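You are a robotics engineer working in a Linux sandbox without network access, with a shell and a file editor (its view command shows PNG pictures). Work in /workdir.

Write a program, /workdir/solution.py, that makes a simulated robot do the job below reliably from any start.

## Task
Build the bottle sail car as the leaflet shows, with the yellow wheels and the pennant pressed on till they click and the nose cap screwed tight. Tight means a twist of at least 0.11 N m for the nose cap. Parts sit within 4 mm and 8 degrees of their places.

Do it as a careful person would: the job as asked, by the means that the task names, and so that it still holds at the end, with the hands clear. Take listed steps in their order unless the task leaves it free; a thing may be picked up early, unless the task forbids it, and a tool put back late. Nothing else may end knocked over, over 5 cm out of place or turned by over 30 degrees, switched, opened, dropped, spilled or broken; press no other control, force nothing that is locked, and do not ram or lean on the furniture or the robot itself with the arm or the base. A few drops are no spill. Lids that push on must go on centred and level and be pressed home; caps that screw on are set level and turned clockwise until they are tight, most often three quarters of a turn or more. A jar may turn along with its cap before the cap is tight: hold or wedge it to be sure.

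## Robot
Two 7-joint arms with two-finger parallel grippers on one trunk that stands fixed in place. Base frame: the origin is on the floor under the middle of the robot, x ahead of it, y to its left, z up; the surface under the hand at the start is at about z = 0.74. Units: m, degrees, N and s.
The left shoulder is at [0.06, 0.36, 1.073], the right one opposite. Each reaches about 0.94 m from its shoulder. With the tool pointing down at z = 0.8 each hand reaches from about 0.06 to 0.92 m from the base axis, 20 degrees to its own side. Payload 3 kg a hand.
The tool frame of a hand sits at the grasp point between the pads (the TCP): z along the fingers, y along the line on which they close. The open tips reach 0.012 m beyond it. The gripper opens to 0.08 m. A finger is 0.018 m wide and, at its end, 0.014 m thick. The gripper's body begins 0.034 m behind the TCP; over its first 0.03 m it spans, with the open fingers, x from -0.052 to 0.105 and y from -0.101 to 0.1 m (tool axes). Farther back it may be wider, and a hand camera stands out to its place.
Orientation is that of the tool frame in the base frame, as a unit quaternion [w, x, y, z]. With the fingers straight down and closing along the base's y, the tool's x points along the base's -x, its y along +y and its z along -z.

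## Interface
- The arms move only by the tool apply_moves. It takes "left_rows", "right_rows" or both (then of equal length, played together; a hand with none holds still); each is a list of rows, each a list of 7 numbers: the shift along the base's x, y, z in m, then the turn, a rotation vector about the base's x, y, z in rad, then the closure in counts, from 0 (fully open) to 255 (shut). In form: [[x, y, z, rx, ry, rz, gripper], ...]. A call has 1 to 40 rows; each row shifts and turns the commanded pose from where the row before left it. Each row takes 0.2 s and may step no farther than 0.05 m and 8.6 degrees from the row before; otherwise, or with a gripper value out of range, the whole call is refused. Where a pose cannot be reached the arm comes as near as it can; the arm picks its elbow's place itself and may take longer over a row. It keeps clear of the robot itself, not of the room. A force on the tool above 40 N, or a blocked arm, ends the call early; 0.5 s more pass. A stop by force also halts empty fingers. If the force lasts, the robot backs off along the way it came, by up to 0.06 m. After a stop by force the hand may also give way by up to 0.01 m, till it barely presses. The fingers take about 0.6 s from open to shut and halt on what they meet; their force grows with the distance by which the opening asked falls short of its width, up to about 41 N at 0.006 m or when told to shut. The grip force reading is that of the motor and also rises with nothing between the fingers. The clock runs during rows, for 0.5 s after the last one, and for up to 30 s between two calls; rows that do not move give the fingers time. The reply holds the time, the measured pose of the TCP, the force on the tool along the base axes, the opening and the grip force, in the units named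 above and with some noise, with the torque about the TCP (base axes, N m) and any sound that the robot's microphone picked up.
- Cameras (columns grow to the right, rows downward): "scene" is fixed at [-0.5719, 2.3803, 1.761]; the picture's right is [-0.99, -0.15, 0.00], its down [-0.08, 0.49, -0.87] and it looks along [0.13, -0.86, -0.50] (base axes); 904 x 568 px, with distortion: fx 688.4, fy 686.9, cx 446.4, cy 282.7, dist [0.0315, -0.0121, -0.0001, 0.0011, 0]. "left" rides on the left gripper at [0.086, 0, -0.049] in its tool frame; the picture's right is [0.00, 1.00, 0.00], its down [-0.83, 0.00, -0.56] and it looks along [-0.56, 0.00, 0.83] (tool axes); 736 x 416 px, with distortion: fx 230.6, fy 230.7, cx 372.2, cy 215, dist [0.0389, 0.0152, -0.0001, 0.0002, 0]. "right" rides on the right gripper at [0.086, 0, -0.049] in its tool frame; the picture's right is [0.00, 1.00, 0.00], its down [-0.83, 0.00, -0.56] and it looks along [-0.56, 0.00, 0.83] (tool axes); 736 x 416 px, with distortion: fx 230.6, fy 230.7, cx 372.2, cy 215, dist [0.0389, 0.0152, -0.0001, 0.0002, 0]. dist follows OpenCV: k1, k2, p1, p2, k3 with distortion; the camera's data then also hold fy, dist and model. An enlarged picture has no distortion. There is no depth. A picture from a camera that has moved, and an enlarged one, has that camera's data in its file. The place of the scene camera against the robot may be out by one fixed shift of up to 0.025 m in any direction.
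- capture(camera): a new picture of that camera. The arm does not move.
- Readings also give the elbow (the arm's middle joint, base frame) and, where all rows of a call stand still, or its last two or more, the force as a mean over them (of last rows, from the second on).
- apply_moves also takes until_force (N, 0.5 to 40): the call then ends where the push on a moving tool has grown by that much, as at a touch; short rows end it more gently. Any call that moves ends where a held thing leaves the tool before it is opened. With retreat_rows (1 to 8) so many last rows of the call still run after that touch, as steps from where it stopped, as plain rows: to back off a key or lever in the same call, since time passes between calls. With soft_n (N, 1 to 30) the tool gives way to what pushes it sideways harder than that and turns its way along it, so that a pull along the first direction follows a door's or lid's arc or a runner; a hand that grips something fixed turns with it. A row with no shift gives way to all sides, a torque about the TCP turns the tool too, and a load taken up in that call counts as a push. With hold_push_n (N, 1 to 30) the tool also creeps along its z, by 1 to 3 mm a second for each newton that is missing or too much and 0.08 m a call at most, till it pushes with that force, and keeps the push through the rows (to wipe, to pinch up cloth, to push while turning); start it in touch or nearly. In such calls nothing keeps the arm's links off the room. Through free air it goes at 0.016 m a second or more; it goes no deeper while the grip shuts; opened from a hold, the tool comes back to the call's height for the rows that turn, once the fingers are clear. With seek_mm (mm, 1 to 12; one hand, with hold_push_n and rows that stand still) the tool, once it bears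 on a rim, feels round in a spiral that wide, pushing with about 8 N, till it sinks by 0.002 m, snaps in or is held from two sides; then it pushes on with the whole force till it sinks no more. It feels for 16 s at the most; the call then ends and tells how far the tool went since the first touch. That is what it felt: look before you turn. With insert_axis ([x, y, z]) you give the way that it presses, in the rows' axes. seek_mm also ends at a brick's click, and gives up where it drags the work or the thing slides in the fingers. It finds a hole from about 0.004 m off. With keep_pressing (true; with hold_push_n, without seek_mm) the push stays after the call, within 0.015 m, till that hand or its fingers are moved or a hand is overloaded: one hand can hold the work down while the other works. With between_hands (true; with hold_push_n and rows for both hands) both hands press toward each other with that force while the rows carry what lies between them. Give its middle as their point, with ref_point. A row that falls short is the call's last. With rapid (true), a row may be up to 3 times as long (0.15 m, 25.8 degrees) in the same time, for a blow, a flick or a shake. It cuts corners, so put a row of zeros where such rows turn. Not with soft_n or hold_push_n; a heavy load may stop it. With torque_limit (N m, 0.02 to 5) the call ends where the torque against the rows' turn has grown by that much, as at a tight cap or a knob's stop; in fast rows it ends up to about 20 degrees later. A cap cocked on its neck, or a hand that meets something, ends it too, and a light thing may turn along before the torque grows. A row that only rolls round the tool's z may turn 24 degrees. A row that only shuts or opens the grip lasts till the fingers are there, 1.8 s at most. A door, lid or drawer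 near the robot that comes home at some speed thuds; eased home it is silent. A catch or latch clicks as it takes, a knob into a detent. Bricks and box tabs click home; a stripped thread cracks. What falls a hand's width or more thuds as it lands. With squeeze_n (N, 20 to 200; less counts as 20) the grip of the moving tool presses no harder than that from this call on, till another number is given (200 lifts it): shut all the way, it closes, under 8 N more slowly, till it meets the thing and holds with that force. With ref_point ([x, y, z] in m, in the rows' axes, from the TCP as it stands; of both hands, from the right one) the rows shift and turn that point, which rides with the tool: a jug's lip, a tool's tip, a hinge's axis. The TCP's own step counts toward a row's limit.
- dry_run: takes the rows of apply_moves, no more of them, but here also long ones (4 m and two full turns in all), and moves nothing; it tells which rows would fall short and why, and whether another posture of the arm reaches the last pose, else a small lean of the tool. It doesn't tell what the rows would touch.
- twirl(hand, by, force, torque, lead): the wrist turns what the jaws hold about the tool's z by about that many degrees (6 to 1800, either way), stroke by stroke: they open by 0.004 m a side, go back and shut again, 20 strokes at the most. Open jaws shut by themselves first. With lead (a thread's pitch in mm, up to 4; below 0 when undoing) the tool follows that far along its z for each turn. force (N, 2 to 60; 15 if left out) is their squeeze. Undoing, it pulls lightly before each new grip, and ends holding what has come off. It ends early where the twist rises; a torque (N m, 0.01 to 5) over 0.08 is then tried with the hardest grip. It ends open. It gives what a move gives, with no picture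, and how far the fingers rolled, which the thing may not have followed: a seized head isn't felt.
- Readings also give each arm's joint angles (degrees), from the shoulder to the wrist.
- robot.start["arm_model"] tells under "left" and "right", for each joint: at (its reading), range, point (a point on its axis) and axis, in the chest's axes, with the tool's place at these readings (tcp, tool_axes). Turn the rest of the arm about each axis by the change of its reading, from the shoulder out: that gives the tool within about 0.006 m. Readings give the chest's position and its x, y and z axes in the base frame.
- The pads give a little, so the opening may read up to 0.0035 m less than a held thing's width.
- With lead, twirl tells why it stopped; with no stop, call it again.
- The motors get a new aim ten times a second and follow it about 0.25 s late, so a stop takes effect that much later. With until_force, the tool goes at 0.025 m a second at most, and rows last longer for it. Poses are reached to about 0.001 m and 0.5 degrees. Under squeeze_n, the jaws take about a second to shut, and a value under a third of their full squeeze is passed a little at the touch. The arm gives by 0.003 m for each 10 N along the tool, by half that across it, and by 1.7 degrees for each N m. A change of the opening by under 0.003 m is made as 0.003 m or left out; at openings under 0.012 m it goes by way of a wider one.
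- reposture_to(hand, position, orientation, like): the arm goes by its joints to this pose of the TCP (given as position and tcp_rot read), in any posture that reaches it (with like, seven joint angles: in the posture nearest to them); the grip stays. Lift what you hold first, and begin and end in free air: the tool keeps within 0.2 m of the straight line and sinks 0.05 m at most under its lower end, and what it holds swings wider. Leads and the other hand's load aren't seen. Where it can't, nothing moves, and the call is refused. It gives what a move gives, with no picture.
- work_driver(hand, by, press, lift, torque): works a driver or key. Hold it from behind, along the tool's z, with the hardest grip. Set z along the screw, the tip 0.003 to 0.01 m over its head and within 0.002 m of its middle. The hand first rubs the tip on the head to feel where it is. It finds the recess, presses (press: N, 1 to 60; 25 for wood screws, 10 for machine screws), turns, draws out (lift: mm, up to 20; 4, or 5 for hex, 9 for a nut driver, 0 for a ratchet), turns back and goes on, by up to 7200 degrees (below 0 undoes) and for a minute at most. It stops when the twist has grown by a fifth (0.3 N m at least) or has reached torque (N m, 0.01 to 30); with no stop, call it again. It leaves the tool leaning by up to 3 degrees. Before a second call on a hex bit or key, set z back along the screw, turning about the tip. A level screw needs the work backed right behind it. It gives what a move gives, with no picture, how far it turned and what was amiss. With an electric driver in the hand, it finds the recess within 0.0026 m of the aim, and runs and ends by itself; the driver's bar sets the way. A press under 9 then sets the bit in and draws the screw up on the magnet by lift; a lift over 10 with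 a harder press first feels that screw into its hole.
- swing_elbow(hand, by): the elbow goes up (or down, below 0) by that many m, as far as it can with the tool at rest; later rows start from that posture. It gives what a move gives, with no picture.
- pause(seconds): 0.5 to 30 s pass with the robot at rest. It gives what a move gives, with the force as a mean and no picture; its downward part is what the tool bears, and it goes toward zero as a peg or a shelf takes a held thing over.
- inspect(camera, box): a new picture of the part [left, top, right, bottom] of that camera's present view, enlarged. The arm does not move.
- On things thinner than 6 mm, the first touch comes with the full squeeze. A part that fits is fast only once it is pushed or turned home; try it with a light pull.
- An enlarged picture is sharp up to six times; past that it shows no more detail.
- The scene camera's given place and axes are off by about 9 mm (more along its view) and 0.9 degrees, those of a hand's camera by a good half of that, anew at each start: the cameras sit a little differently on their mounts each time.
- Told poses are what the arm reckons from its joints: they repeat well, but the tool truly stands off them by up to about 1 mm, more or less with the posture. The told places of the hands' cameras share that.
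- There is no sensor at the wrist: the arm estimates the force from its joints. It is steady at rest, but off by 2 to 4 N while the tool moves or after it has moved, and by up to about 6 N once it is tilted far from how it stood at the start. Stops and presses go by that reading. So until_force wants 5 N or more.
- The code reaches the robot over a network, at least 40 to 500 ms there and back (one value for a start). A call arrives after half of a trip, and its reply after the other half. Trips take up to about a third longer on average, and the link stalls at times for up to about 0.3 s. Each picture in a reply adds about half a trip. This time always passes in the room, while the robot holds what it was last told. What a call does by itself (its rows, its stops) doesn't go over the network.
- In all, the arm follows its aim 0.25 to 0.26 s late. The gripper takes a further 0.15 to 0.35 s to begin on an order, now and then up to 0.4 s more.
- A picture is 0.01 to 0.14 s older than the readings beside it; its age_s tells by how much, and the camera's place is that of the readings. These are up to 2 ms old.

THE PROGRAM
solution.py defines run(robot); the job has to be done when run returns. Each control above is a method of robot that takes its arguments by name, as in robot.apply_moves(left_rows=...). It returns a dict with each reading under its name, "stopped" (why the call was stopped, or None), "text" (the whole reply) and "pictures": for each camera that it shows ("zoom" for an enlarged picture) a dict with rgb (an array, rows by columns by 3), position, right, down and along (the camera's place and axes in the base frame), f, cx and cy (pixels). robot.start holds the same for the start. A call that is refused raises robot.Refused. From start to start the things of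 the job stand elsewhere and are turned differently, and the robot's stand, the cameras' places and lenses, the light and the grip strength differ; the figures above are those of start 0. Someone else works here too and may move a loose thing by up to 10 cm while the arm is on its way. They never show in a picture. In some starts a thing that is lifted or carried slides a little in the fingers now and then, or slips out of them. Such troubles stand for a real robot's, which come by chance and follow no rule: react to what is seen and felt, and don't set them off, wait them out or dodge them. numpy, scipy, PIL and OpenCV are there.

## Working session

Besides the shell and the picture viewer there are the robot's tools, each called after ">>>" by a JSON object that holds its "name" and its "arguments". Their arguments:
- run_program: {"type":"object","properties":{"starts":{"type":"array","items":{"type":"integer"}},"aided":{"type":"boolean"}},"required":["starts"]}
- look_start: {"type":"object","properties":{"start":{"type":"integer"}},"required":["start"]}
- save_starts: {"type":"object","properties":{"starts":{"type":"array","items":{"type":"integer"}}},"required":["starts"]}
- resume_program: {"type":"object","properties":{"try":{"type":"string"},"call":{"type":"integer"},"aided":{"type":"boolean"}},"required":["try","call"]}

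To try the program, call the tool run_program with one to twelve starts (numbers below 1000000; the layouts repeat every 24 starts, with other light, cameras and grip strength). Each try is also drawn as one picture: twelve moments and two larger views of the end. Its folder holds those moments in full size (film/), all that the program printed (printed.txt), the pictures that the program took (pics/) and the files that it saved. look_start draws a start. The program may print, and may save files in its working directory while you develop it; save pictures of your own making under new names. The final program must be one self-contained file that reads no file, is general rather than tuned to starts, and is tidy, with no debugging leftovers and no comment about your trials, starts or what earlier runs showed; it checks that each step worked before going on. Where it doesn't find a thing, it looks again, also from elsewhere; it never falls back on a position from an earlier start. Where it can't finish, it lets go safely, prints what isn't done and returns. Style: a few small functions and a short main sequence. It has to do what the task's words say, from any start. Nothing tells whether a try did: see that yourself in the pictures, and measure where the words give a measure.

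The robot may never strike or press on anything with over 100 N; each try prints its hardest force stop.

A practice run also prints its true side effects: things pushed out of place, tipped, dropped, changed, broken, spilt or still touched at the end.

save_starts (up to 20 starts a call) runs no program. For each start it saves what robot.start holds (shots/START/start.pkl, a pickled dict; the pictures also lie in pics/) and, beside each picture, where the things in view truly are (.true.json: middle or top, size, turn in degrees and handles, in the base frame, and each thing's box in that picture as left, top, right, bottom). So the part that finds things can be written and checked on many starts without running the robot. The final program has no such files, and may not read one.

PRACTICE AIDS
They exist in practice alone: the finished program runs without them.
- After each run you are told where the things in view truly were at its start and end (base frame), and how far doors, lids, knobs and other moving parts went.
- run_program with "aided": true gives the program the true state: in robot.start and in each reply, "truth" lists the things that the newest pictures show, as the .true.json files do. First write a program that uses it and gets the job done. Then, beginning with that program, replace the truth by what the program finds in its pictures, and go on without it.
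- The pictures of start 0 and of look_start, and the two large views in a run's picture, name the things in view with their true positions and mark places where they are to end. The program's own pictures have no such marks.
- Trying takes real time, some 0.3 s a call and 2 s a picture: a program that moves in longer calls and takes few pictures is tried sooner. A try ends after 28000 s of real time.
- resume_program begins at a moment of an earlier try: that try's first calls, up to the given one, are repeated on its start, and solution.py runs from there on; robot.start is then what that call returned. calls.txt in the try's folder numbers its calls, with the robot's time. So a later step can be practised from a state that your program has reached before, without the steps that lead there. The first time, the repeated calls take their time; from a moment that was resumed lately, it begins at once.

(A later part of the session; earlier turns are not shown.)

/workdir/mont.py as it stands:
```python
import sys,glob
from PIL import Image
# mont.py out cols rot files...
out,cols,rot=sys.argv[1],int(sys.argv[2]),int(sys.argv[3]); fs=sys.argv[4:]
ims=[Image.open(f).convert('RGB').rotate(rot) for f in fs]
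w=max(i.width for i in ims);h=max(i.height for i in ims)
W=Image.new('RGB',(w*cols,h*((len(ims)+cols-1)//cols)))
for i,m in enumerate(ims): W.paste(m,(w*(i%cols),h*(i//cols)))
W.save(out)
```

```bash
cd /workdir; cat src/e_planning.py
```

```text
# ---------------------------------------------------------------- planning

MIDDLE = np.array([600.0, 0.0])  # where both hands reach best
MEETING = (620, 0, 900)  # where one hand takes a thing from the other
OPENING, NARROW = 18, 9  # how much wider than a thing the jaws are when they come to it
LOOKOUTS = [(440, 380, 1080, -20), (440, 380, 1080, 0), (480, 170, 1090, 0), (620, 440, 1090, -50),
            (760, 400, 1120, -90)]  # places and headings from which the left hand overlooks the table
ELBOW_ROOM = np.repeat([100, 76, 54, 30], [4, 2, 3, 3])  # round each of these balls the robot lets no other arm in
WALL_ROOM = (80, 95, 110, 125, 72, 72)  # round the balls of the forearm, at the table's ends
STROKE = 40  # how far the cap can be turned at a time above the deck


def arm_balls(arm, posture, tool):
    """The middles of balls along an arm: six for forearm and wrist, and then the hand's."""
    _, (points,), (axes,) = arm.forward(posture[None])
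    elbow, wrist = points[3], points[5]
    hand = moved(tool, [(0, 0, -130), (0, 0, -180), (0, 0, -230), (0, -70, -70), (0, 0, -70), (0, 70, -70)])
    return np.vstack([wrist + np.outer((0.25, 0.5, 0.75, 1), elbow - wrist), wrist + np.outer((50, -50), axes[5]),
                      hand])


class Room:
    """Tells how far a hand, at some opening and with some load, would be from everything else.

    beside is the stance of the other arm, or None if that arm will be out of the way.
    """

    def __init__(self, hand, width, beside, load=(), ignore=(), extra=()):
        ignore = [*hand.load, *ignore, *(() if beside else hand.other.load)]
        things = [thing for thing in hand.cell.things if thing not in ignore] + list(extra)
        self.hand, self.balls = hand, np.full((len(ELBOW_ROOM), 3), 1e4)
        points = np.vstack([np.zeros(3)] + [thing.skin for thing in things])
        if beside:
            self.balls = arm_balls(hand.other.arm, beside.posture, beside.pose)
            points = np.vstack([points, moved(beside.pose, hand_skin(round(beside.width)))])
        solids = fingers(round(width)) + HAND_BODY
        solids += [Solid(thing.kind.envelope.corners, pose=inv(hand.pose) @ thing.pose) for thing in load]
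        self.corners = np.vstack([solid.corners for solid in solids])
        self.planes = np.vstack([solid.planes for solid in solids])
        self.firsts = np.cumsum([0] + [len(solid.planes) for solid in solids[:-1]])
        self.low, self.high = self.corners.min(axis=0)[:, None] - 30, self.corners.max(axis=0)[:, None] + 30
        self.tree, self.points = cKDTree(points, balanced_tree=False), np.r_[points.T, np.ones((1, len(points)))]

    def at(self, tool, posture):
        corners, balls = moved(tool, self.corners), arm_balls(self.hand.arm, posture, tool)
        cell, arm = self.hand.cell, balls[:6]
        gap = min((corners[:, 2] - cell.floor(corners)).min(), arm[:, 2].min() - TABLE - 62,
                  cell.inset(corners)[1].min() - 10, (cell.inset(arm)[1] - WALL_ROOM).min(),
                  self.tree.query(arm, distance_upper_bound=120)[0].min() - 62,
                  (np.linalg.norm(balls[:, None] - self.balls, axis=2) - ELBOW_ROOM[:, None] - ELBOW_ROOM).min())
        if gap > 0:
            points = inv(tool)[:3] @ self.points
            points = points[:, ((points > self.low) & (points < self.high)).all(axis=0)]
            heights = np.split(self.planes[:, :3] @ points + self.planes[:, 3:], self.firsts[1:])
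            gap = min(gap, *(solid.max(axis=0).min(initial=30) for solid in heights))
        return gap


@functools.lru_cache(None)
def hand_skin(width):
    return np.vstack([solid.skin(7) for solid in fingers(width) + HAND_BODY])


def joint_path(hand, start, posture, goal, goal_posture):
    """Tool poses, a row apart, that take the joints evenly from one posture to another."""
    tools = hand.arm.forward(np.linspace(posture, goal_posture, 80))[0]
    slips = np.linspace(step_between(tools[0], start), step_between(tools[-1], goal), 80)
    path = [start]
    for tool in map(stepped, tools, slips):
        if max(gap_between(path[-1], tool) / (32, 6.3)) > 1:
            path += line(path[-1], tool, 48, 8.4)
    return path[1:] + line(path[-1], goal)


def finer(path, length, angle=8.4):
    """The poses after the first one of a path, with more between them where the steps are longer than given."""
    return [pose for a, b in zip(path, path[1:]) for pose in line(a, b, length, angle)]


def sunk(room, posture, path, depths, berth):
    """A path with its poses lower by up to some depths, as far as that leaves a berth round the hand."""
    arm, depths = room.hand.arm, np.array(depths, float)
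    for i, posture in enumerate(arm.track(posture, path)):
        column = [shift(z=-depth) @ path[i] for depth in np.arange(10, depths[i] + 1, 10)]
        free = itertools.takewhile(lambda each: room.at(*each) > berth + 2, zip(column, arm.track(posture, column)))
        depths[i] = 10 * len(list(free))
    rows = np.arange(len(path))
    depths = (depths + 20 * (np.abs(rows[:, None] - rows) - 1).clip(0)).min(axis=1)
    return [shift(z=-depth) @ pose for depth, pose in zip(depths, path)]


def route(hand, goal):
    """A clear way to a pose: back along the fingers and up as far as need be, across by the joints, and down.

    A load is carried low. The way comes in two legs if the elbow has to be raised before the way down.
    """
    arm, room, ends = hand.arm, Room(hand, hand.width, hand.other, hand.load), np.array([hand.pose, goal])
    gaps = np.minimum([room.at(hand.pose, hand.posture), room.at(goal, arm.solve(goal)[0][0])], 10) - 1

    def ending(posture, path, berth):
        checks = np.array(finer(path, 20))
        aways = np.linalg.norm(checks[:, None, :2, 3] - ends[:, :2, 3], axis=2)
        margins = (gaps + 0.15 * (aways - 20).clip(0)).min(axis=1).clip(max=berth)
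        for tool, posture, margin in zip(checks, arm.track(posture, checks), margins):
            if room.at(tool, posture) < margin:
                return None
        return posture

    def legs(backs, over, berth):
        across, down = finer([ends[0], backs[0], over[0]], 30) + over, over[-1:] + finer([over[-1], backs[1], goal], 30)
        if (posture := ending(hand.posture, across, berth)) is not None:
            sags = hand.sag(posture, down[0]) > SAG
            posture = arm.solve(down[0])[0][0] if sags else posture
            if ending(posture, down, berth) is not None and hand.can_follow(across + down):
                return [across, down] if sags else [across + down]
        return None

    for berth, height, back in itertools.product((22, 6), (0, 30, 80, 150, 230, 320), (0, 50)):
        backs = ends @ shift(z=-back)
        lifts = (backs[:, 2, 3].min() + height - backs[:, 2, 3]).clip(0)
        tops = [shift(z=lift) @ pose for lift, pose in zip(lifts, backs)]
        (easy,), (strain,) = arm.solve(tops[1], spare=3)
        if np.isinf(strain) or gaps[1] < -3:
            continue
        posture = list(arm.track(hand.posture, finer([ends[0], backs[0], tops[0]], 30)))[-1]
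        over = tops[:1] + joint_path(hand, tops[0], posture, tops[1], easy)
        if high := legs(backs, over, berth):
            depths, berth = [lifts[0], *[height] * (len(over) - 2), lifts[1]], min(berth, 14)
            return hand.load and height > 30 and legs(backs, sunk(room, posture, over, depths, berth), berth) or high
    return None


def travel(hand, goal, legs=None):
    """Takes a hand to a pose, slowly if it has a load.

    If there is no way, the other hand makes room, unless it is holding something, or the hand feels its way up.
    """
    legs, other = legs or route(hand, goal), hand.other
    if not legs and not other.gripping and make_way(other):
        legs = route(hand, goal)
    if not legs and Room(hand, hand.width, other, hand.load).at(hand.pose, hand.posture) < 0:
        hand.go(shift(z=50) @ hand.pose, 5, until_force=7)
        legs = route(hand, goal)
    stop = None if legs else "there is no clear way"
    for number, leg in enumerate(legs or ()):
        if number and not stop:
            hand.raise_elbow()
        stop = stop or hand.follow((finer([hand.pose] + leg, 18) if hand.load else leg) + leg[-1:] * 2)
    if stop or max(gap_between(hand.pose, goal) / (4, 2)) > 1:
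        hand.shunned.append(goal)
        raise Trouble(f"the {hand.side} hand did not arrive: {stop}")


def lookout_pose(hand, lookout=LOOKOUTS[0]):
    x, y, z, towards = lookout
    return pointing((x, y * hand.outward, z), towards * hand.outward, 10, camera_over=False)


def park(hand, lookout=LOOKOUTS[0]):
    """Takes a hand out of the way, to where its camera overlooks the table."""
    if max(gap_between(hand.pose, lookout_pose(hand, lookout))) > 4:
        travel(hand, lookout_pose(hand, lookout))


def make_way(hand):
    """Parks a hand if there is a clear way for that. Tells whether there was."""
    if legs := route(hand, lookout_pose(hand)):
        travel(hand, lookout_pose(hand), legs)
    return bool(legs)


def vantages(hand, point, distance, avoid=(), elevations=(30, 45, 65), targets=()):
    """Poses from which the camera sees a point, the best first: unblocked and unlike the eyes to avoid."""
    tools = []
    for azimuth, elevation, off_axis in itertools.product(range(0, 360, 20), elevations, (10, 30, 50)):
        frame = shift(*point) @ turn(z=azimuth) @ turn(y=elevation - 90 + off_axis) @ DOWN
        tools.append(frame @ turn(y=-off_axis) @ shift(z=-distance) @ turn(y=off_axis) @ shift(*-place_of(LENS)))
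    postures, costs = hand.arm.solve(tools)
    eyes = place_of(np.array(tools) @ LENS)
    costs += np.abs(postures - hand.posture).max(axis=1) / 400
    for eye in avoid:
        costs += 2 * ((eyes - point) @ unit(eye - point) / distance) ** 2
    bodies = [body for thing in hand.cell.things if thing not in targets for body in thing.bodies()]
    bodies += [(solid, hand.other.pose) for solid in fingers(round(hand.other.width)) + HAND_BODY]
    marks = point + 8 * np.vstack([np.eye(3), -np.eye(3)[:2]])
    room = Room(hand, hand.width, hand.other, hand.load)
    usable = [i for i in np.argsort(costs)[:60] if costs[i] < np.inf and room.at(tools[i], postures[i]) > 20]
    for i in usable:
        costs[i] += 5 * np.any([solid.hides(moved(inv(pose), eyes[i]), moved(inv(pose), marks))
                                for solid, pose in bodies], axis=0).mean()
    return [tools[i] for i in sorted(usable, key=costs.__getitem__)]


def take_vantage(hand, point, distance, **wishes):
    """Brings the camera to a place from where it sees a point. Tells whether there was one."""
    for tool in vantages(hand, point, distance, **wishes)[:4]:
        if legs := route(hand, tool):
            travel(hand, tool, legs)
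            return True
    return False


Grip = collections.namedtuple("Grip", "tool width cost")
Stance = collections.namedtuple("Stance", "pose posture width")
Plan = collections.namedtuple("Plan", "cost hand width opening start end goal", defaults=(None,) * 6)


@functools.lru_cache(None)
def grips(kind):
    """The ways to hold a part with nothing but the pads touching it: the tool's pose in the part's frame."""
    offsets = np.array([(0, 0), (0, 4), (0, 8), (3, 2), (-3, 2), (6, 7), (-6, 7), (0, 11.5 if kind is FIN else 10)])
    shifts, ways = np.c_[offsets[:, 0], 0 * offsets[:, 0], -offsets[:, 1]], []
    costs = 0.04 * np.abs(offsets).sum(axis=1) + (offsets[:, 1] > 8)
    for (middle, closing, width, cost), tilt, flip in itertools.product(
            kind.pinches, range(0, 360, 10), (0,) if kind.spins else (0, 180)):
        tool = shift(*middle) @ swung(np.eye(4), Y, closing) @ turn(y=tilt) @ turn(z=flip)
        clear, skin = np.ones(len(shifts), bool), moved(inv(tool), kind.skin)
        for solid in fingers(width + 4) + HAND_BODY:
            near = skin[solid.distance(skin) < 14]
            clear[clear] = (solid.distance(near - shifts[clear, None]) > 1.4).all(axis=1)
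        ways += [Grip(tool @ shift(*shifts[i]), width, cost + costs[i]) for i in np.flatnonzero(clear)]
    return ways


def grips_on(thing):
    """The ways to hold a thing. If it is in a hand, the last one is the way it is held."""
    if not isinstance(thing.carrier, Hand):
        return grips(thing.kind)
    tool = inv(thing.offset)
    spin = turn(z=90 - heading(tool[:, 1])) if thing.kind.spins else np.eye(4)
    return grips(thing.kind) + [Grip(spin @ tool, round(thing.carrier.width + 1), 0)]


def alike_poses(kind, pose):
    """The poses in which a part would look and sit the same."""
    if not kind.spins:
        return np.array([pose])
    level = heading(pose[2, :2]) if abs(pose[2, 2]) < 0.99 else 0
    return np.array([pose @ turn(z=level + spin) for spin in range(0, 360, 15)])


def apart(poses, pose):
    """The distances and the angles between many poses and one."""
    cosines = ((poses[..., :3, :3] * pose[:3, :3]).sum(axis=(-2, -1)) - 1) / 2
    return np.linalg.norm(place_of(poses) - place_of(pose), axis=-1), np.degrees(np.arccos(cosines.clip(-1, 1)))


def shyness(poses, shunned):
    """An extra cost for poses that are near ones where something went wrong."""
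    return sum(1.5 * (distances < 60) * (angles < 14) for distances, angles in (apart(poses, pose) for pose in shunned))


def posed(group, pose):
    """Copies of some things, moved together so that the first one is in a pose."""
    return [Thing(thing.kind, pose @ inv(group[0].pose) @ thing.pose) for thing in group]


class Reach:
    """What it costs to have a hand on a thing at some pose, for each of the thing's grips.

    There the jaws are wider than the thing by opening, and the tool is near the pose like, if that is given.
    The empty hand comes and goes along its fingers, the thing along way, and there has to be room for some more
    motions. The car may by then be in car_pose, and the other arm in the stance beside.
    """

    def __init__(self, hand, thing, pose, opening=OPENING, like=None, way=45 * Z, motions=(), car_pose=None,
                 beside=None, cost=0.0):
        self.hand, self.pose, self.opening, self.grips = hand, pose, opening, grips_on(thing)
        self.motions = [shift(*share * way) for share in (0.25, 0.55, 1) if way.any()] + list(motions)
        tools = np.array([grip.tool for grip in self.grips])[:, None]
        self.tools, cost = alike_poses(thing.kind, pose)[None] @ tools, cost + shyness(tools, thing.shunned)
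        tilts = np.degrees(np.arccos(-self.tools[..., 2, 2].clip(-1, 1)))
        corners = np.vstack([solid.corners for solid in fingers(min(grip.width for grip in self.grips)) + HAND_BODY])
        usable = (tilts < 95) & ((self.tools[..., 2, :3] @ corners.T).min(axis=2) + self.tools[..., 2, 3] > TABLE)
        costs = cost + 0.3 * (tilts / 45) ** 2 + 2 * self.tools[..., 2, 1] ** 2 + shyness(self.tools, hand.shunned)
        costs += (hand.outward * (250 * self.tools[..., 1, 2] - self.tools[..., 1, 3]) / 170).clip(0)  # wrist across
        if like is not None:
            distances, angles = apart(self.tools, like)
            usable, costs = usable & (distances < 14) & (angles < 17), costs + (angles / 12) ** 2
        elif beside is None and hand.other.held not in (None, thing):
            beside = hand.other
        self.costs, self.unsolved = np.where(usable, costs, np.inf), usable
        self.postures, self.spare = np.zeros((*tilts.shape, 7)), [7] * 6 + [13 if like is None else 7]
        group, car = hand.cell.group(thing), [] if car_pose is None else list(hand.cell.built.values())
        self.rooms = functools.lru_cache(None)(lambda width: [
            Room(hand, min(80, width + opening), beside, ignore=group + car, extra=posed(car, car_pose) + there)
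            for there in (posed(group, pose), [])])
        self.best = functools.lru_cache(None)(self.best)

    def least(self, wanted=False):
        """A lower bound on the cost of each grip. For the wanted grips it includes the arm's strain."""
        fresh = self.unsolved & np.reshape(wanted, (-1, 1))
        if fresh.any():
            self.postures[fresh], strains = self.hand.arm.solve(self.tools[fresh], self.spare)
            self.costs[fresh] += strains
            self.unsolved &= ~fresh
        return self.costs.min(axis=1)

    def best(self, index):
        """The cost of a grip with the room round it taken into account, and the tool's pose for it."""
        best, (full, empty) = (np.inf, None), self.rooms(self.grips[index].width)
        for spin in np.argsort(self.costs[index]):
            cost, tool, posture = self.costs[index, spin], self.tools[index, spin], self.postures[index, spin]
            if cost >= best[0]:
                break
            gap = full.at(tool, posture)
            cost += 0.25 * max(0, 4 - gap)
            if gap > 0.8 and cost < best[0]:
                poses = [tool @ shift(z=-back) for back in (11, 25, 45)] + [motion @ tool for motion in self.motions]
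                checks = list(zip([full] * 3 + [empty] * len(self.motions), poses, self.hand.arm.near(posture, poses)))
                if checks and all(room.at(*where) > 0.8 for room, *where in checks):
                    best = cost, tool
        return best


class Holding:
    """The reach of a hand that has the thing already."""

    def __init__(self, hand):
        self.hand, self.opening, self.grips = hand, 0, grips_on(hand.held)

    def least(self, wanted=False):
        return np.r_[np.full(len(self.grips) - 1, np.inf), 0]

    def best(self, index):
        return 0, self.hand.pose


def plan_grip(starts, ends):
    """The cheapest grip that serves both at one of the starts and at one of the ends."""
    best = Plan(np.inf)
    for start, end in itertools.product(starts, ends):
        if start.hand is not end.hand:
            continue
        own = np.array([grip.cost for grip in start.grips])
        hopeful = own + start.least() + end.least() < best.cost
        hopeful &= own + start.least(hopeful) + end.least() < best.cost
        bounds = own + start.least() + end.least(hopeful)
        for index in np.argsort(bounds):
            if bounds[index] >= best.cost:
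                break
            if start.best(index)[0] < np.inf:
                (first, pick), (second, place) = start.best(index), end.best(index)
                if own[index] + first + second < best.cost:
                    best = Plan(own[index] + first + second, start.hand, start.grips[index].width, start.opening,
                                pick, place, end.pose)
    return best


def feasible(reaches):
    return any(plan_grip([reach], [reach]).hand for reach in reaches)


def group_points(cell, thing):
    """Points on a thing and on all that rides on it, in its own frame."""
    return moved(inv(thing.pose), np.vstack([np.r_[each.corners, each.skin] for each in cell.group(thing)]))


def settled(cell, thing, pose):
    """The pose that a thing takes, with all that rides on it, when it is set on the table like this."""
    points = group_points(cell, thing)
    if len(points) > len(thing.kind.corners) + len(thing.kind.skin):
        planes = ConvexHull(points).equations
        depths = -(planes[:, :3] @ thing.kind.middle + planes[:, 3]) / (planes[:, :3] @ -pose[2, :3]).clip(min=1e-6)
        pose = swung(pose, planes[depths.argmin(), :3], -Z)
    return shift(z=cell.floor(moved(pose, thing.kind.middle)) - moved(pose, points)[:, 2].min()) @ pose


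def footing(cell, feet, others):
    """How much room there is round footprints (the last axis but one) before other points or the table's rim."""
    feet = np.concatenate([feet[..., :2], 0 * feet[..., :1]], axis=-1)
    gaps = cKDTree(others * (1, 1, 0)).query(feet, distance_upper_bound=150)[0]
    edge, ends = cell.inset(feet)
    return np.min([gaps, edge, ends - 70], axis=0).min(axis=-1)


def free_spots(cell, thing, up, yaw, near=MIDDLE, keep_out=np.zeros((0, 3))):
    """Some places, well apart, where a thing can rest turned so with room round it: a cost and the pose."""
    pose = turn(z=yaw) @ swung(np.eye(4), up, Z) @ shift(*-thing.kind.middle)
    points = moved(pose, group_points(cell, thing))
    foot, height = np.unique((points[:, :2] / 12).round(), axis=0) * 12, np.ptp(points[:, 2])
    others = np.vstack([other.skin for other in cell.things if other is not thing and not other.rides(thing)]
                       + [keep_out[keep_out[:, 2] < TABLE + height + 40]])
    places = np.array(list(itertools.product(range(440, 840, 15), range(-600, 700, 15))), float)
    places = places[np.linalg.norm(places - near, axis=1) < 450]
    gaps, wanted = footing(cell, places[:, None] + foot, others), 60 + height / 2
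    costs = np.linalg.norm(places - near, axis=1) / 250 + 1.8 * (1 - gaps / wanted).clip(0)
    costs[gaps < 14] = np.inf
    for _ in range(5):
        if costs.min() < np.inf:
            place = places[costs.argmin()]
            yield costs.min(), settled(cell, thing, shift(*place) @ pose)
            costs[np.linalg.norm(places - place, axis=1) < 70] = np.inf


def stops_for(cell, thing, ups, **wishes):
    """Free spots for a thing, in each way that it can rest and be turned, the best first."""
    stops = [stop for up in ups for yaw in ((0,) if thing.kind.spins and abs(up[2]) == 1 else range(0, 360, 30))
             for stop in free_spots(cell, thing, up, yaw, **wishes)]
    return sorted(stops, key=lambda stop: stop[0])


def plan_regrip(cell, thing, starts, ends):
    """Where to set a thing down on the way, so that it can be taken anew with a grip that suits one of the ends."""
    best = Plan(np.inf)
    for cost, pose in stops_for(cell, thing, thing.kind.stops)[:90]:
        if cost + 1.5 >= best.cost:
            break
        there = [Reach(hand, thing, pose) for hand in {reach.hand for reach in starts + ends}]
        plan = plan_grip(starts, there)
        if cost + plan.cost < best.cost:
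            cost += plan.cost + plan_grip(there, ends).cost
            best = plan._replace(cost=cost) if cost < best.cost else best
    return best


def handy_stops(cell, thing, ends):
    """The reaches at a few places from where a thing can be taken straight to one of the ends."""
    stops = ([Reach(hand, thing, pose) for hand in cell.hands]
             for _, pose in stops_for(cell, thing, thing.kind.stops)[:90])
    return sum(itertools.islice((there for there in stops if plan_grip(there, ends).hand), 3), [])


def plan_meeting(cell, thing, starts, ends):
    """How to hold a thing up, so that the other hand can take it with a grip that suits one of the ends."""
    best = Plan(np.inf)
    givers = [start for start in starts if any(end.hand is start.hand.other for end in ends)]
    for up, yaw in itertools.product([X, -X, Z, -Z] + [Y, -Y] * (not thing.kind.spins), range(0, 360, 45)):
        pose = shift(*MEETING) @ turn(z=yaw) @ swung(np.eye(4), up, Z) @ shift(*-thing.kind.middle)
        for giver in {start.hand for start in givers}:
            plan = plan_grip(givers, [Reach(giver, thing, pose, 12)])
            if plan.cost + 1 < best.cost:
                stance = Stance(plan.end, giver.arm.solve(plan.end)[0][0], plan.width + 6)
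                cost = plan.cost + plan_grip([Reach(giver.other, thing, pose, way=0 * Z, beside=stance)], ends).cost
                best = plan._replace(cost=cost) if cost < best.cost else best
    return best


def plan_rest(cell, thing, starts, near=MIDDLE):
    """Any place near another where a thing can be set down."""
    for up in thing.kind.stops + thing.kind.falls:
        for _, pose in stops_for(cell, thing, [up], near=near)[:40]:
            plan = plan_grip(starts, [Reach(hand, thing, pose, 12) for hand in {start.hand for start in starts}])
            if plan.hand:
                return plan
    return Plan(np.inf)


def plan_nudge(cell, thing):
    """A level stroke of the shut fingers that pushes a thing to where it has more room."""
    points, middle = thing.skin, moved(thing.pose, thing.kind.spot)
    others = np.vstack([other.skin for other in cell.things if other is not thing and not other.rides(thing)])
    strokes = []
    for towards in range(0, 360, 30):
        way, across = turn(z=towards)[:3, :2].T
        gaps = footing(cell, points + np.multiply.outer((15, 30, 50), way)[:, None], others)
        cost = np.linalg.norm((middle + 50 * way)[:2] - MIDDLE) / 100 - gaps.clip(max=40).sum() / 30
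        path = points[np.abs((points - middle) @ across) < 10]
        behind = middle + (((path - middle) @ way).min() - 18) * way
        heights = np.arange(cell.floor(behind) + 1.3, path[:, 2].max() - 1, 3)[:8]
        for spin, tilt, z in itertools.product(range(0, 360, 45), (0, 25, 45), heights):
            start = pointing((*behind[:2], z), towards + spin, tilt) @ shift(9 * bool(tilt), 0, -12)
            strokes += [(cost + (z - TABLE) / 20 + tilt / 50 + (55 - length) / 40 + bool(spin % 90) / 2, hand, start,
                         shift(*length * way) @ start) for hand in cell.hands for length in (55, 30)]
    rooms = {hand: [Room(hand, 0, None, ignore=left) for left in ([], [thing])] for hand in cell.hands}
    for cost, hand, start, end in sorted(strokes, key=lambda each: each[0] + shyness(each[2], each[1].shunned)):
        full, empty = rooms[hand]
        if all(empty.at(pose, hand.posture) > 1 for pose in [start] + line(start, end, 10)):
            tools = [start, shift(z=20) @ start, shift(z=45) @ start, end]
            postures, strains = hand.arm.solve(tools)
            if strains.max() < np.inf and all(full.at(*each) > 1 for each in zip(tools[:3], postures)):
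                return Plan(cost, hand, start=start, end=end)
    return Plan(np.inf)


def swings(seat, pose):
    """The motions to both ends of a stroke, if a part is screwed into a seat at that pose."""
    return [pose @ turn(z=side * STROKE / 2) @ inv(pose) for side in (1, -1) if seat.kind is CAP]


def work_tools(cell, seats):
    """The hands' poses at the car while some seats are filled, in the chassis' frame."""
    tools = []
    for seat in seats:
        hand = getattr(cell, seat.side)
        pose = seat.pose if seat.base == "chassis" else SEATS[seat.base].pose @ seat.pose
        motions = [np.eye(4), shift(*(seat.stroke + 20) * pose[:3, 2])] + swings(seat, pose)
        tools += [(hand, motion @ seat.tool) for motion in motions] + [(hand.other, seat.hold)]
        tools += [(hand.other, TIPPED @ seat.hold)] * (seat.kind is AXLE)
    return tools


def stand_of(car):
    """The pose that the car would have, where it is, on all four wheels."""
    return shift(*place_of(car.pose)[:2], TABLE + 21) @ turn(z=heading(car.pose[:3, 0]))


def plan_work_place(cell, seats, yaw):
    """Where the car is to stand while some seats are filled, the room taken up there, and the loose parts in it."""
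    tools, car = work_tools(cell, seats), cell.group(cell.car)
    loose = [thing for thing in cell.things if thing.kind in KIT[3:] and not (thing in car or holder_of(cell, thing))]
    body = box((-100, 100), (-44, 44), (-21, 36)).skin(12)
    area = np.vstack([body + (0, side, 0) for side in (-35, 35)] + [moved(tool, hand_skin(50)) for _, tool in tools])
    present = stand_of(cell.car)
    poses = np.array([shift(x, y, TABLE + 21) @ turn(z=yaw + extra) for x in range(520, 800, 20)
                      for y in range(-160, 200, 20) for extra in range(-30, 31, 15)] + [present])
    gaps = footing(cell, np.array([moved(pose, body[body[:, 2] < -20]) for pose in poses]),
                   np.vstack([thing.skin for thing in cell.things if thing not in loose + car]))
    usable = (gaps > 10) & (cell.floor(place_of(poses)) == TABLE)
    poses, tree = poses[usable], cKDTree(area)
    solved = [hand.arm.solve(poses @ tool) for hand, tool in tools]
    in_way = [[thing for thing in loose if tree.query(moved(inv(pose), thing.corners[::3]), distance_upper_bound=40)[0]
               .min() < 5 + thing.kind.radius / 3] for pose in poses]
    costs = (1 - gaps[usable] / 30).clip(0) + 2 * np.mean([strains for _, strains in solved], axis=0)
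    costs += 0.4 * np.array([len(things) for things in in_way]) + 0.8 * (poses != present).any(axis=(1, 2))
    costs += shyness(poses, cell.shunned)
    rooms = {hand: Room(hand, 60, None, ignore=loose + car) for hand in cell.hands}
    best = np.inf, None
    for i in np.argsort(costs):
        if costs[i] >= best[0]:
            break
        gap = min(rooms[hand].at(poses[i] @ tool, postures[i]) for (hand, tool), (postures, _) in zip(tools, solved))
        if gap > 2:
            best = min(best, (costs[i] + max(0, 1 - gap / 6), i))
    if best[1] is None:
        raise Trouble("there is no place to work on the car")
    return poses[best[1]], moved(poses[best[1]], area), in_way[best[1]]
```

```bash
cd /workdir; cat exp_drop.py; grep -n -E "fin" runs/035_start171/log.txt | sed -E 's/ +/ /g' | cut -c1-190 | head -60
```

```text
# ---- practice of recoveries: on two old starts only, parts are let fall on purpose
PRACTICE={163: [0.5248, 0.2847, 1.0644], 171: [0.4771, 0.2469, 1.0687]}
class _S(dict):
    def __iter__(s): return (k for k in dict.__iter__(s) if k in ('bottle','fin','mast','sail','pennant'))
    def items(s): return [(k,s[k]) for k in s]
FALL={}
_fo=Hand.follow
def _follow(self,poses,**o):
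    t=self.held
    if t and t.kind in FALL and sys._getframe(1).f_code.co_name=='travel' and len(poses)>6:
        _fo(self,poses[:max(1,int(len(poses)*FALL.pop(t.kind)))],**o)
        log('PRACTICE DROP',t.kind.name,t.middle); self.cell.lose(t); self.set_jaws(min(80,self.width+12)); self.gripping=True
        raise Trouble('let fall on purpose')
    return _fo(self,poses,**o)
Hand.follow=_follow
import sys
TIME_CAP=2350
_run2=run
def run(robot):
    global SEATS,TIME_CAP
    p=np.array(robot.start['pictures']['left']['position']) if 'Fake' not in globals() else np.array(PRACTICE[163])
    for n,q in PRACTICE.items():
        if np.abs(p-q).max()<2e-4:
            print('practice of recoveries, not a whole job'); SEATS=_S(SEATS); TIME_CAP=1950
            FALL.update({FIN:0.3,SAIL:0.35,MAST:0.3} if n==163 else {FIN:0.55,SAIL:0.2,BOTTLE:0.3,MAST:0.5})
    _run2(robot)
29: 112.4 recognise#23 yellow [ 702. -325. 780.] -> ('fin', [705.0, -321.0, 773.0], [0.01, -0.01, 1.0], -87, '') 3.4s
130: 476.6 SAVED fin t=476.60
132: 487.8 fetch fin 
133: 487.8 grasp plan(right c=0.02 w=3 at [ 706. -329. 786.] z[-0. -0. -1.] x[ 0.1 -1. 0. ] -> [ 780. -102. 794.] z[ 0. 0. -1.] x[-0. -1. -0.]) fin
134: 500.1 fit#62 (0.1s) fin 0.97/97 d=[ 0.7 0.2 -0.1 0.1 -1. 1.2]
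137: 507.0 fit#63 (0.1s) fin 0.95/97 d=[ 0.1 -1.1 0.7 1.2 0.4 0.2]
138: 507.0 line_up plan(right c=0.02 w=3 at [ 706. -329. 786.] z[-0. -0. -1.] x[ 0.1 -1. 0. ] -> [ 780. -102. 794.] z[ 0. 0. -1.] x[-0. -1. -0.]) fin 
139: 511.8 PRACTICE DROP fin [ 769.9 -183.2 863. ]
147: 521.4 fit#64 (0.1s) fin 0.00/66 d=[-1. -0.9 2. -0.2 0.3 1.5]
148: 521.4 fit#65 (0.2s) fin 0.00/53 d=[-0.6 0.7 0.3 -0.2 0.3 0.5]
149: 521.4 recognise#66 yellow [ 706. -205. 780.] -> ('fin', [740.0, -184.0, 750.0], [0.0, 1.0, 0.01], -91, 'vague') 2.2s
150: 521.4 fetch fin 
151: 521.4 study fin
154: 546.5 recognise#67 yellow [ 747. -181. 750.] -> ('fin', [741.0, -182.0, 750.0], [-0.0, 1.0, 0.0], -91, '') 1.8s
155: 546.5 nudge fin
156: 546.5 plan_nudge fin
158: 546.5 nudge TROUBLE the fin can't be reached
159: 546.5 fetch TROUBLE the fin can't be reached
160: 546.5 TROUBLE the fin can't be reached
162: 546.5 SAVED fin t=546.50
194: 641.4 fetch fin 
195: 641.4 study fin
196: 652.8 recognise#77 yellow [ 747. -180. 750.] -> ('fin', [741.0, -182.0, 750.0], [0.01, 1.0, 0.0], -91, '') 1.8s
197: 652.8 nudge fin
198: 652.8 plan_nudge fin
203: 676.2 fit#78 (0.1s) fin 0.00/60 d=[-0.3 -0.1 -1.5 0.3 -1. -0.3]
204: 676.2 fit#79 (0.1s) fin 0.00/37 d=[ 0.2 -0.2 -0.3 1.4 0.6 0.7]
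205: 676.2 recognise#80 yellow [ 718. -239. 780.] -> ('fin', [753.0, -220.0, 750.0], [0.0, 1.0, 0.0], -94, 'vague') 2.0s
206: 676.2 study fin
207: 698.1 recognise#81 yellow [ 760. -218. 750.] -> ('fin', [753.0, -219.0, 750.0], [-0.01, 1.0, -0.02], -94, 'vague') 1.9s
208: 698.1 nudge fin
209: 698.1 plan_nudge fin
214: 722.4 fit#82 (0.1s) fin 0.00/58 d=[ 0.6 0.4 -1.3 -0.4 0.7 -0. ]
215: 722.4 fit#83 (0.1s) fin 0.00/51 d=[ 0.8 -0.6 1.5 -1.5 -1.8 -0.9]
216: 722.4 recognise#84 yellow [ 711. -220. 780.] -> ('fin', [745.0, -200.0, 751.0], [0.0, 1.0, 0.0], -81, 'vague') 1.9s
217: 722.4 study fin
218: 743.9 recognise#85 yellow [ 751. -196. 751.] -> ('fin', [745.0, -199.0, 750.0], [-0.0, 1.0, 0.0], -80, '') 1.7s
219: 743.9 nudge fin
220: 743.9 plan_nudge fin
225: 771.8 fit#86 (0.1s) fin 0.00/73 d=[ 0.4 0.2 0.5 -0.2 0.7 0.6]
226: 771.8 fit#87 (0.1s) fin 0.00/53 d=[ 0.2 -0.2 -0.7 -1.1 -2.3 -0.9]
227: 771.8 recognise#88 yellow [ 718. -238. 780.] -> ('fin', [753.0, -220.0, 750.0], [0.01, 1.0, -0.0], -80, '') 1.9s
228: 771.8 nudge fin
229: 771.8 plan_nudge fin
234: 807.8 fit#89 (0.1s) fin 0.00/78 d=[-0.5 -0.3 0.6 -0.4 -1.4 -0.8]
235: 807.8 fit#90 (0.1s) fin 0.00/48 d=[-0.6 0.5 0.4 -0.5 -1.3 -0.1]
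236: 807.8 recognise#91 yellow [ 733. -218. 780.] -> ('fin', [768.0, -198.0, 750.0], [0.01, 1.0, -0.0], -86, 'vague') 1.9s
237: 807.8 study fin
238: 829.9 recognise#92 yellow [ 774. -195. 750.] -> ('fin', [768.0, -198.0, 750.0], [0.0, 1.0, -0.0], -85, '') 1.8s
239: 829.9 nudge fin
240: 829.9 plan_nudge fin
245: 855.5 fit#93 (0.1s) fin 0.00/77 d=[-0.4 -0.3 0.5 -0.2 -1.6 -1. ]
246: 855.5 fit#94 (0.1s) fin 0.00/36 d=[-0.3 0.3 -0.5 -0.8 2.3 -0.8]
247: 855.5 recognise#95 yellow [ 727. -236. 780.] -> ('fin', [761.0, -218.0, 751.0], [0.03, 1.0, -0.01], -82, 'vague') 4.8s
248: 855.5 study fin
249: 880.1 recognise#96 yellow [ 767. -215. 751.] -> ('fin', [762.0, -217.0, 750.0], [-0.01, 1.0, 0.0], -82, 'vague') 1.8s
250: 880.1 nudge fin
251: 880.1 plan_nudge fin
256: 906.7 fit#97 (0.1s) fin 0.00/78 d=[-0.6 -0.4 0.6 -0.4 -1.7 -0.7]
257: 906.7 fit#98 (0.1s) fin 0.00/49 d=[-0.5 0.5 0.2 1.3 0.7 1. ]
```

```bash
cd /workdir; grep -n -E "squeeze_n|until_force.: 8|SLIP|TROUBLE" runs/035_start171/log.txt | sed -E 's/ +/ /g' | cut -c1-150 | tail -32; cat /tmp/t14.py; sed -n 150,234p src/c_vision.py
```

```text
58: 288.8 l 1 {'squeeze_n': 200} [743.8 168.7 767.6] w31.2 F [1.1 0. 0. ] M [0.16, 0.08, 0.13] 
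68: 323.3 l 5 {'until_force': 8} [742.7 48.8 772.7] w74.2 F [0.2 0.4 0.5] M [0.11, 0.08, 0.1] 
69: 325.2 l 1 {'squeeze_n': 200} [742.7 48.8 772.9] w55.6 F [0.2 0.6 0.5] M [0.1, 0.07, 0.11] 
81: 352.8 l 6 {'until_force': 8} [647.7 278.9 868.3] w43.5 F [ 1.1 1.3 -0.2] M [0.12, 0.34, -0.01] 
82: 354.9 l 1 {'squeeze_n': 20} [647.6 278.9 868.1] w25.3 F [ 0.9 1.3 -0.3] M [0.13, 0.34, -0.02] 
86: 363.4 line_up TROUBLE let fall on purpose
87: 363.4 TROUBLE let fall on purpose
103: 400.3 l 5 {'until_force': 8} [787.4 190. 770.3] w44.2 F [1.2 1.2 1. ] M [-0.01, 0.21, 0.02] 
104: 402.2 l 1 {'squeeze_n': 20} [787.4 189.6 770.6] w24.9 F [1.1 1.2 0.9] M [-0.02, 0.2, 0.03] 
114: 436.3 l 6 {'until_force': 8} [764. 495. 761.5] w44.0 F [ 0.1 -1.3 0.5] M [0.13, -0.05, 0.11] 
115: 438.5 l 1 {'squeeze_n': 20} [764.3 495. 761.7] w24.9 F [ 0. -1. 0.] M [0.15, -0.03, 0.07] 
135: 503.7 r 6 {'until_force': 8} [ 706.4 -328.8 786.5] w20.9 F [-1. 0.5 0.1] M [0.05, 0.07, -0.05] 
136: 505.1 r 1 {'squeeze_n': 200} [ 706.4 -328.9 786.6] w2.2 F [-1.9 -0.2 -0.4] M [0.04, 0.07, -0.08] 
142: 513.0 line_up TROUBLE let fall on purpose
143: 513.0 TROUBLE let fall on purpose
158: 546.5 nudge TROUBLE the fin can't be reached
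159: 546.5 fetch TROUBLE the fin can't be reached
160: 546.5 TROUBLE the fin can't be reached
175: 591.4 r 6 {'until_force': 8} [ 658.6 -130.1 761.4] w34.3 F [-0.4 -0.3 -0.4] M [0.09, 0.15, 0.0] 
176: 592.7 r 1 {'squeeze_n': 200} [ 658.6 -130. 761.5] w15.0 F [-0.1 -0.2 -0.3] M [0.09, 0.15, -0.03] 
186: 627.1 r 6 {'until_force': 8} [780.2 -51.7 774.1] w40.0 F [-1.7 -0.4 1.8] M [0.22, 0.03, -0.13] 
187: 628.4 r 1 {'squeeze_n': 200} [780.2 -51.8 774.2] w21.7 F [-1.4 -0.1 2. ] M [0.18, 0.05, -0.13] 
292:1061.8 fetch TROUBLE no grip on the fin serves
293:1061.8 TROUBLE no grip on the fin serves
395:1481.2 fetch TROUBLE no grip on the fin serves
396:1481.2 TROUBLE no grip on the fin serves
407:1513.0 l 6 {'until_force': 8} [689.9 30.7 772.1] w73.9 F [ 0.9 -0.6 -0.1] M [0.31, 0.2, 0.15] 
408:1514.9 l 1 {'squeeze_n': 200} [689.9 30.7 772. ] w55.6 F [ 0.9 -0.5 -0.1] M [0.29, 0.21, 0.16] 
424:1562.5 r 6 {'until_force': 8} [ 767.9 -242.1 761.5] w43.0 F [-2.5 -1.3 6. ] M [0.35, 0.14, 0.03] 
425:1563.7 r 1 {'squeeze_n': 200} [ 769.2 -242.2 762. ] w25.8 F [ 1.1 -1.7 0. ] M [0.23, 0.16, -0.07] stopped in row 1 (right hand): the force on the 
432:1585.0 fetch TROUBLE the fin is not where it was
433:1585.0 TROUBLE the fin is not where it was
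src=open('t9.py').read().split("for n in map(int,sys.argv[1:]):")
exec(src[0])
K={'fin':FIN,'sail':SAIL,'mast':MAST,'pennant':PENNANT}[sys.argv[1]]
res=collections.Counter(); t0=time.time(); worst=0
for n in map(int,sys.argv[2:]):
    r=Fake(n); r.n=n; cell=Cell(r); get_bearings(cell); rng=np.random.default_rng(n)
    for h in cell.hands: park(h)
    th=cell.all(K)[0]; c=th.middle
    cell.things=[t for t in cell.things if t.kind not in (AXLE,WHEEL,BOTTLE,CAP,CHASSIS) and not (K is not FIN and t.kind is FIN) and not (K is SAIL and t.kind is MAST)]
    others=np.vstack([t.skin for t in cell.things if t is not th])
    for trial in range(6):
        for k in range(500):
            ups=K.stops
            pose=turn(z=rng.uniform(0,360))@swung(np.eye(4),ups[rng.integers(len(ups))],Z)@shift(*-K.middle)
            th.pose=settled(cell,th,shift(*c[:2]+(0,25)+rng.normal(0,30+k/3,2))@pose)
            if footing(cell,th.skin,others)>0.5: break
        out=''
        for k in range(4):
            if starts_for(cell,th): out+='grip'; break
            t1=time.time(); p=_pn(cell,th); worst=max(worst,time.time()-t1)
            if not p.hand: out+='STUCK'; break
            d=place_of(p.end)-place_of(p.start); th.pose=settled(cell,th,shift(*d*(1-9/np.linalg.norm(d)))@th.pose); out+='n'
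        res[out]+=1
print(sys.argv[1],dict(res),'%.0f s, worst %.0f s'%(time.time()-t0,worst))
        self.found = pixels + self.offsets[:, None] * self.normals
        self.slack = max(0.5, 0.2 * self.scale, 0.3 * reach * self.scale)
        self.weights = 120 * self.strengths / max(len(pixels), 60)

    def misses(self, swell):
        """How far the outline, swollen by so many mm, now lies from the edges, in units of the slack."""
        away = self.view.pixels(moved(self.thing.pose, self.points)) - self.found
        return ((away * self.normals).sum(axis=1) + swell * self.scale) / self.slack

    def support(self):
        """How much of the outline lies right on an edge, strong edges counting most."""
        near = np.exp(-(self.offsets / self.slack) ** 2 / 4)
        return (self.strengths ** 0.5 * near).sum() / max(len(near), 60)

    def hits(self, colour=None):
        """For each point of the outline, or of its part in one colour: does it lie on an edge?

        White may not stand out from the table, so white points are left out unless they do.
        """
        on_edge = (np.abs(self.offsets) < max(1.2, 0.6 * self.scale)) & (self.strengths > 0.2)
        some = self.colours == colour
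        return on_edge[some if some.sum() >= 12 else on_edge | (self.colours != "white")]


def shows(view, thing, scene, share=0.55):
    """Tells whether enough of a thing's outline, and of its part in the main colour, lies on edges in a view."""
    match = Match(view, thing, 1, [body for each in {thing, *scene} for body in each.bodies()])
    hits = match.hits(thing.kind.colour)
    return len(hits) >= 10 and hits.mean() > share and match.hits().mean() > share - 0.2


def share_of(hits):
    """The share of hits, made smaller where there are few points."""
    return hits.sum() / (len(hits) + 5)


def robust_step(misses, slopes, weights, guess):
    """The change of a guess that cuts the misses most; far ones count for little and the guess is kept small."""
    step = np.zeros_like(guess)
    for softness in np.geomspace(9, 1, 15):
        trust = slopes.T * weights / (1 + (misses + slopes @ step) ** 2 / softness)
        step = -np.linalg.solve(trust @ slopes + np.eye(len(guess)), trust @ misses + guess)
    return step


def fit(doubts, views, scene, reaches, loose, play, wider=None):
    """Moves things to where they fit the views best. Tells the support, and for each thing its hits.

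    doubts gives for each thing a frame, and by how much it may be off along and about that frame's axes.
    Edges are sought within each of the reaches in turn, and then, if the first thing fits poorly, with a wider
    doubt for it; a later search has to do clearly better to count.
    The cameras of the loose views may all be off by one same motion, of about the size of play.
    """
    starts = [(thing, thing.offset, thing.offset @ inv(thing.pose) @ about) for thing, (about, _) in doubts.items()]

    def misses(guess, sizes, matches=()):
        motions, swells = guess.reshape(-1, 7)[:, :6] * sizes, dict(zip(doubts, SWELL * guess[6::7]))
        for (thing, offset, about), motion in zip(starts, motions):
            thing.offset = about @ screw(motion) @ inv(about) @ offset
        for view in loose:
            view.camera = view.mounted @ screw(motions[-1])
        return np.concatenate([[]] + [match.misses(swells[match.thing]) for match in matches])

    def search(reach, sizes):
        guess = np.zeros(7 * len(sizes))
        for share in (1, 1, 0.6, 0.35, 0.2, 0.1, 0):
            misses(guess, sizes)
            bodies = [body for thing in {*scene, *doubts} for body in thing.bodies()]
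            matches = [Match(view, thing, max(1.0, reach * share), bodies) for view in views for thing in doubts]
            if share:
                now, weights = misses(guess, sizes, matches), np.concatenate([match.weights for match in matches])
                slopes = [misses(guess + nudge, sizes, matches) - now for nudge in 0.01 * np.eye(len(guess))]
                guess = guess + robust_step(now, np.array(slopes).T / 0.01, weights, guess)
        hits = [max((np.concatenate([match.hits(colour) for match in matches if match.thing is thing])
                     for colour in (thing.kind.colour, None)), key=share_of) for thing in doubts]
        return sum(match.support() for match in matches), hits, guess, sizes

    best, sizes = None, [size for _, size in doubts.values()] + [play] * bool(loose)
    for first, bar in ((sizes[0], 1.08), (wider, 1.12)):
        if best is None or wider is not None and share_of(best[1][0]) < 0.82:
            for reach in reaches:
                found = search(reach, np.array([first] + sizes[1:]))
                best = found if best is None or found[0] > bar * best[0] else best
    misses(*best[2:])
    return best[:2]
```

```bash
cd /workdir; sed -n 418,440p runs/035_start171/log.txt | sed -E 's/ +/ /g' | cut -c1-330; echo; grep -n -E "grasp plan.*fin$|squeeze_n|until_force.: 8|fit#.* fin 0\.[1-9]|TROUBLE|plan_meeting|lower" runs/035_start163/log.txt | sed -E 's/ +/ /g' | cut -c1-170 | tail -22; echo; for d in runs/02[4-9]_* runs/03*_*; do [ -f $d/log.txt ] && awk -v d=$(basename $d) '/grasp plan/ {k=$NF; n++} /SLIP.*left the tool/ {s=s" "k"@"$1} END{print d,n,s}' $d/log.txt; done
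```

```text
1536.8 plan_regrip fin [ ] [ ]
1536.8 -> plan(inf) (1.7s)
1536.8 plan_meeting fin [ ] [ ]
1536.8 -> plan(right c=7.23 w=25 at [ 768. -245. 762.] z[-0. 0. -1.] x[ 1. -0.2 -0. ] -> [626. -10. 906.] z[-0.7 0.7 -0. ] x[-0.4 -0.3 0.9]) (2.0s)
1536.8 grasp plan(right c=7.23 w=25 at [ 768. -245. 762.] z[-0. 0. -1.] x[ 1. -0.2 -0. ] -> [626. -10. 906.] z[-0.7 0.7 -0. ] x[-0.4 -0.3 0.9]) fin
1558.9 fit#150 (0.2s) fin 0.86/147 d=[-0.8 1.9 -0.7 0. -1. -0.1]
1562.5 r 6 {'until_force': 8} [ 767.9 -242.1 761.5] w43.0 F [-2.5 -1.3 6. ] M [0.35, 0.14, 0.03] 
1563.7 r 1 {'squeeze_n': 200} [ 769.2 -242.2 762. ] w25.8 F [ 1.1 -1.7 0. ] M [0.23, 0.16, -0.07] stopped in row 1 (right hand): the force on the tool passed its limit at 40 N (the readings are from after the stop); the commanded pose is now the measured one {'stopped in row 1 (right hand)': 'the force on the tool passed its lim
1565.7 fit#151 (0.3s) fin 0.33/75 d=[ 4.8 -2.6 -1.9 3.8 10.4 4.6]
1565.7 plan_regrip fin [] [ ]
1565.7 -> plan(inf) (1.7s)
1565.7 plan_meeting fin [] [ ]
1565.7 -> plan(right c=5.42 w=1 at [ 768. -242. 803.] z[-0. 0. -1.] x[ 1. -0.2 -0. ] -> [619. 0. 917.] z[-0.1 0.2 -1. ] x[-0.4 0.9 0.2]) (1.5s)
1585.0 fit#152 (0.4s) fin 0.00/69 d=[-0.8 -0.6 -1.4 -2.6 -0. 0.6]
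1585.0 fetch TROUBLE the fin is not where it was
1585.0 TROUBLE the fin is not where it was
1585.0 recover 
1585.0 let_go right
1589.2 survey 
1594.2 swing from [ 31. -42.4 -33.1 152.9 -22.8 56.5 -4.8] [ 439.2 -379.2 1079.7]
1595.7 SWING {'hand': 'right', 'by': 0.024784786657645327} [ 11.1 -36.9 -14.8 153.7 -6.5 53.1 -17.6] sag 4 [ 439.4 -378.9 1079.7] t: 1595.7 | left_position: [0.4398, 0.3799, 1.0803] | left_tcp_rot: [0.088, 0.174, 0.981, -0.015] | left_f
1597.4 fit#153 (0.1s) fin 0.00/66 d=[-0.2 -0. -0.9 -0.2 0.4 -0.5]
1597.4 fit#154 (0.1s) fin 0.00/56 d=[ 0.3 -0.2 0.3 -0. -0.9 2.5]

396:1310.0 l 6 {'until_force': 8} [777.4 79.6 773.5] w73.9 F [ 2.8 -1.2 -0.3] M [0.12, 0.41, -0.04] 
397:1311.7 l 1 {'squeeze_n': 200} [777.4 79.8 773.2] w55.7 F [ 3. -1.2 -0.4] M [0.14, 0.4, -0.02] 
446:1473.5 nudge TROUBLE the fin can't be reached
447:1473.5 fetch TROUBLE the fin can't be reached
448:1473.5 TROUBLE the fin can't be reached
482:1565.1 nudge TROUBLE the fin can't be reached
483:1565.1 fetch TROUBLE the fin can't be reached
484:1565.1 make_room TROUBLE the fin can't be reached
485:1565.1 station TROUBLE the fin can't be reached
486:1565.1 TROUBLE the fin can't be reached
499:1592.7 grasp plan(left c=3.39 w=20 at [622. 113. 753.] z[ 0. -0. -1.] x[-0.9 0.4 -0. ] -> [612. 609. 753.] z[ 0. -0. -1.] x[ 0. 1. -0.]) fin
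500:1603.8 fit#148 (0.6s) fin 0.82/215 d=[-1.2 -0.1 -0. -0.3 0.8 -0.6]
501:1607.7 l 6 {'until_force': 8} [621.1 112.8 752.5] w37.8 F [ 2.2 -0.7 2. ] M [0.09, 0.18, 0.03] stopped in row 6 (left hand): the force on the tool changed by as much 
502:1608.9 l 1 {'squeeze_n': 200} [621.1 112.8 752.5] w13.7 F [ 2.3 -1.1 1.7] M [0.11, 0.17, 0.02] 
503:1610.8 fit#149 (0.4s) fin 0.73/109 d=[ 9.7 -2.4 -4.7 -7.6 -17.1 0.7]
505:1621.4 fit#150 (0.4s) fin 0.75/88 d=[ 0.7 0.2 -1.5 -0.4 1. -0.4]
508:1627.6 fit#151 (0.2s) fin 0.85/196 d=[-10.7 -2.1 0.5 -0.6 0.3 0.5]
512:1639.9 l 5 {'until_force': 8} [751.6 72.9 773.9] w73.7 F [ 3. -0.1 1.5] M [-0.01, 0.2, 0.06] 
513:1641.6 l 1 {'squeeze_n': 200} [751.6 73.1 773.8] w55.7 F [ 2.8 -0.3 1.4] M [0.02, 0.19, 0.06] 
573:1861.6 nudge TROUBLE the fin can't be reached
574:1861.6 fetch TROUBLE the fin can't be reached
575:1861.6 TROUBLE the fin can't be reached

024_start73 3  mast@473.9
024_start78 5 
024_start80 10  bottle@298.9 sail@522.9
025_start101 6 
025_start102 9 
025_start104 18 
026_start125 22 
026_start126 21 
026_start128 22 
027_start125 10 
027_start126 3 
027_start128 5 
028_start125 9 
028_start126 7 
028_start128 15 
029_start125  
030_start154 11  axle@374.5
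030_start155 30 
030_start156 5  axle@464.9
031_start157 41  wheel@758.4 wheel@1202.5
031_start158 36 
031_start159 27  pennant@394.8
032_start160 24 
032_start161 19 
032_start162 28  wheel@694.5
033_start163 24 
033_start171 28  sail@1502.7
033_start182 24  sail@1354.0
034_start188 25 
034_start189 25  chassis@479.1
034_start190 38  axle@715.0 wheel@1479.0
034_start191 27  axle@481.7
035_start163 7 
035_start171 12 
035_start206 19  wheel@533.8 bottle@1064.2
035_start214 21  mast@1051.1
```

```bash
cd /workdir; python mont.py /tmp/m.png 2 0 runs/035_start171/fit150.jpg runs/035_start171/fit151.jpg runs/035_start163/fit148.jpg runs/035_start163/fit149.jpg runs/035_start163/fit150.jpg runs/035_start163/fit151.jpg 2>&1 | tail -2
```

```text
(no output)
```

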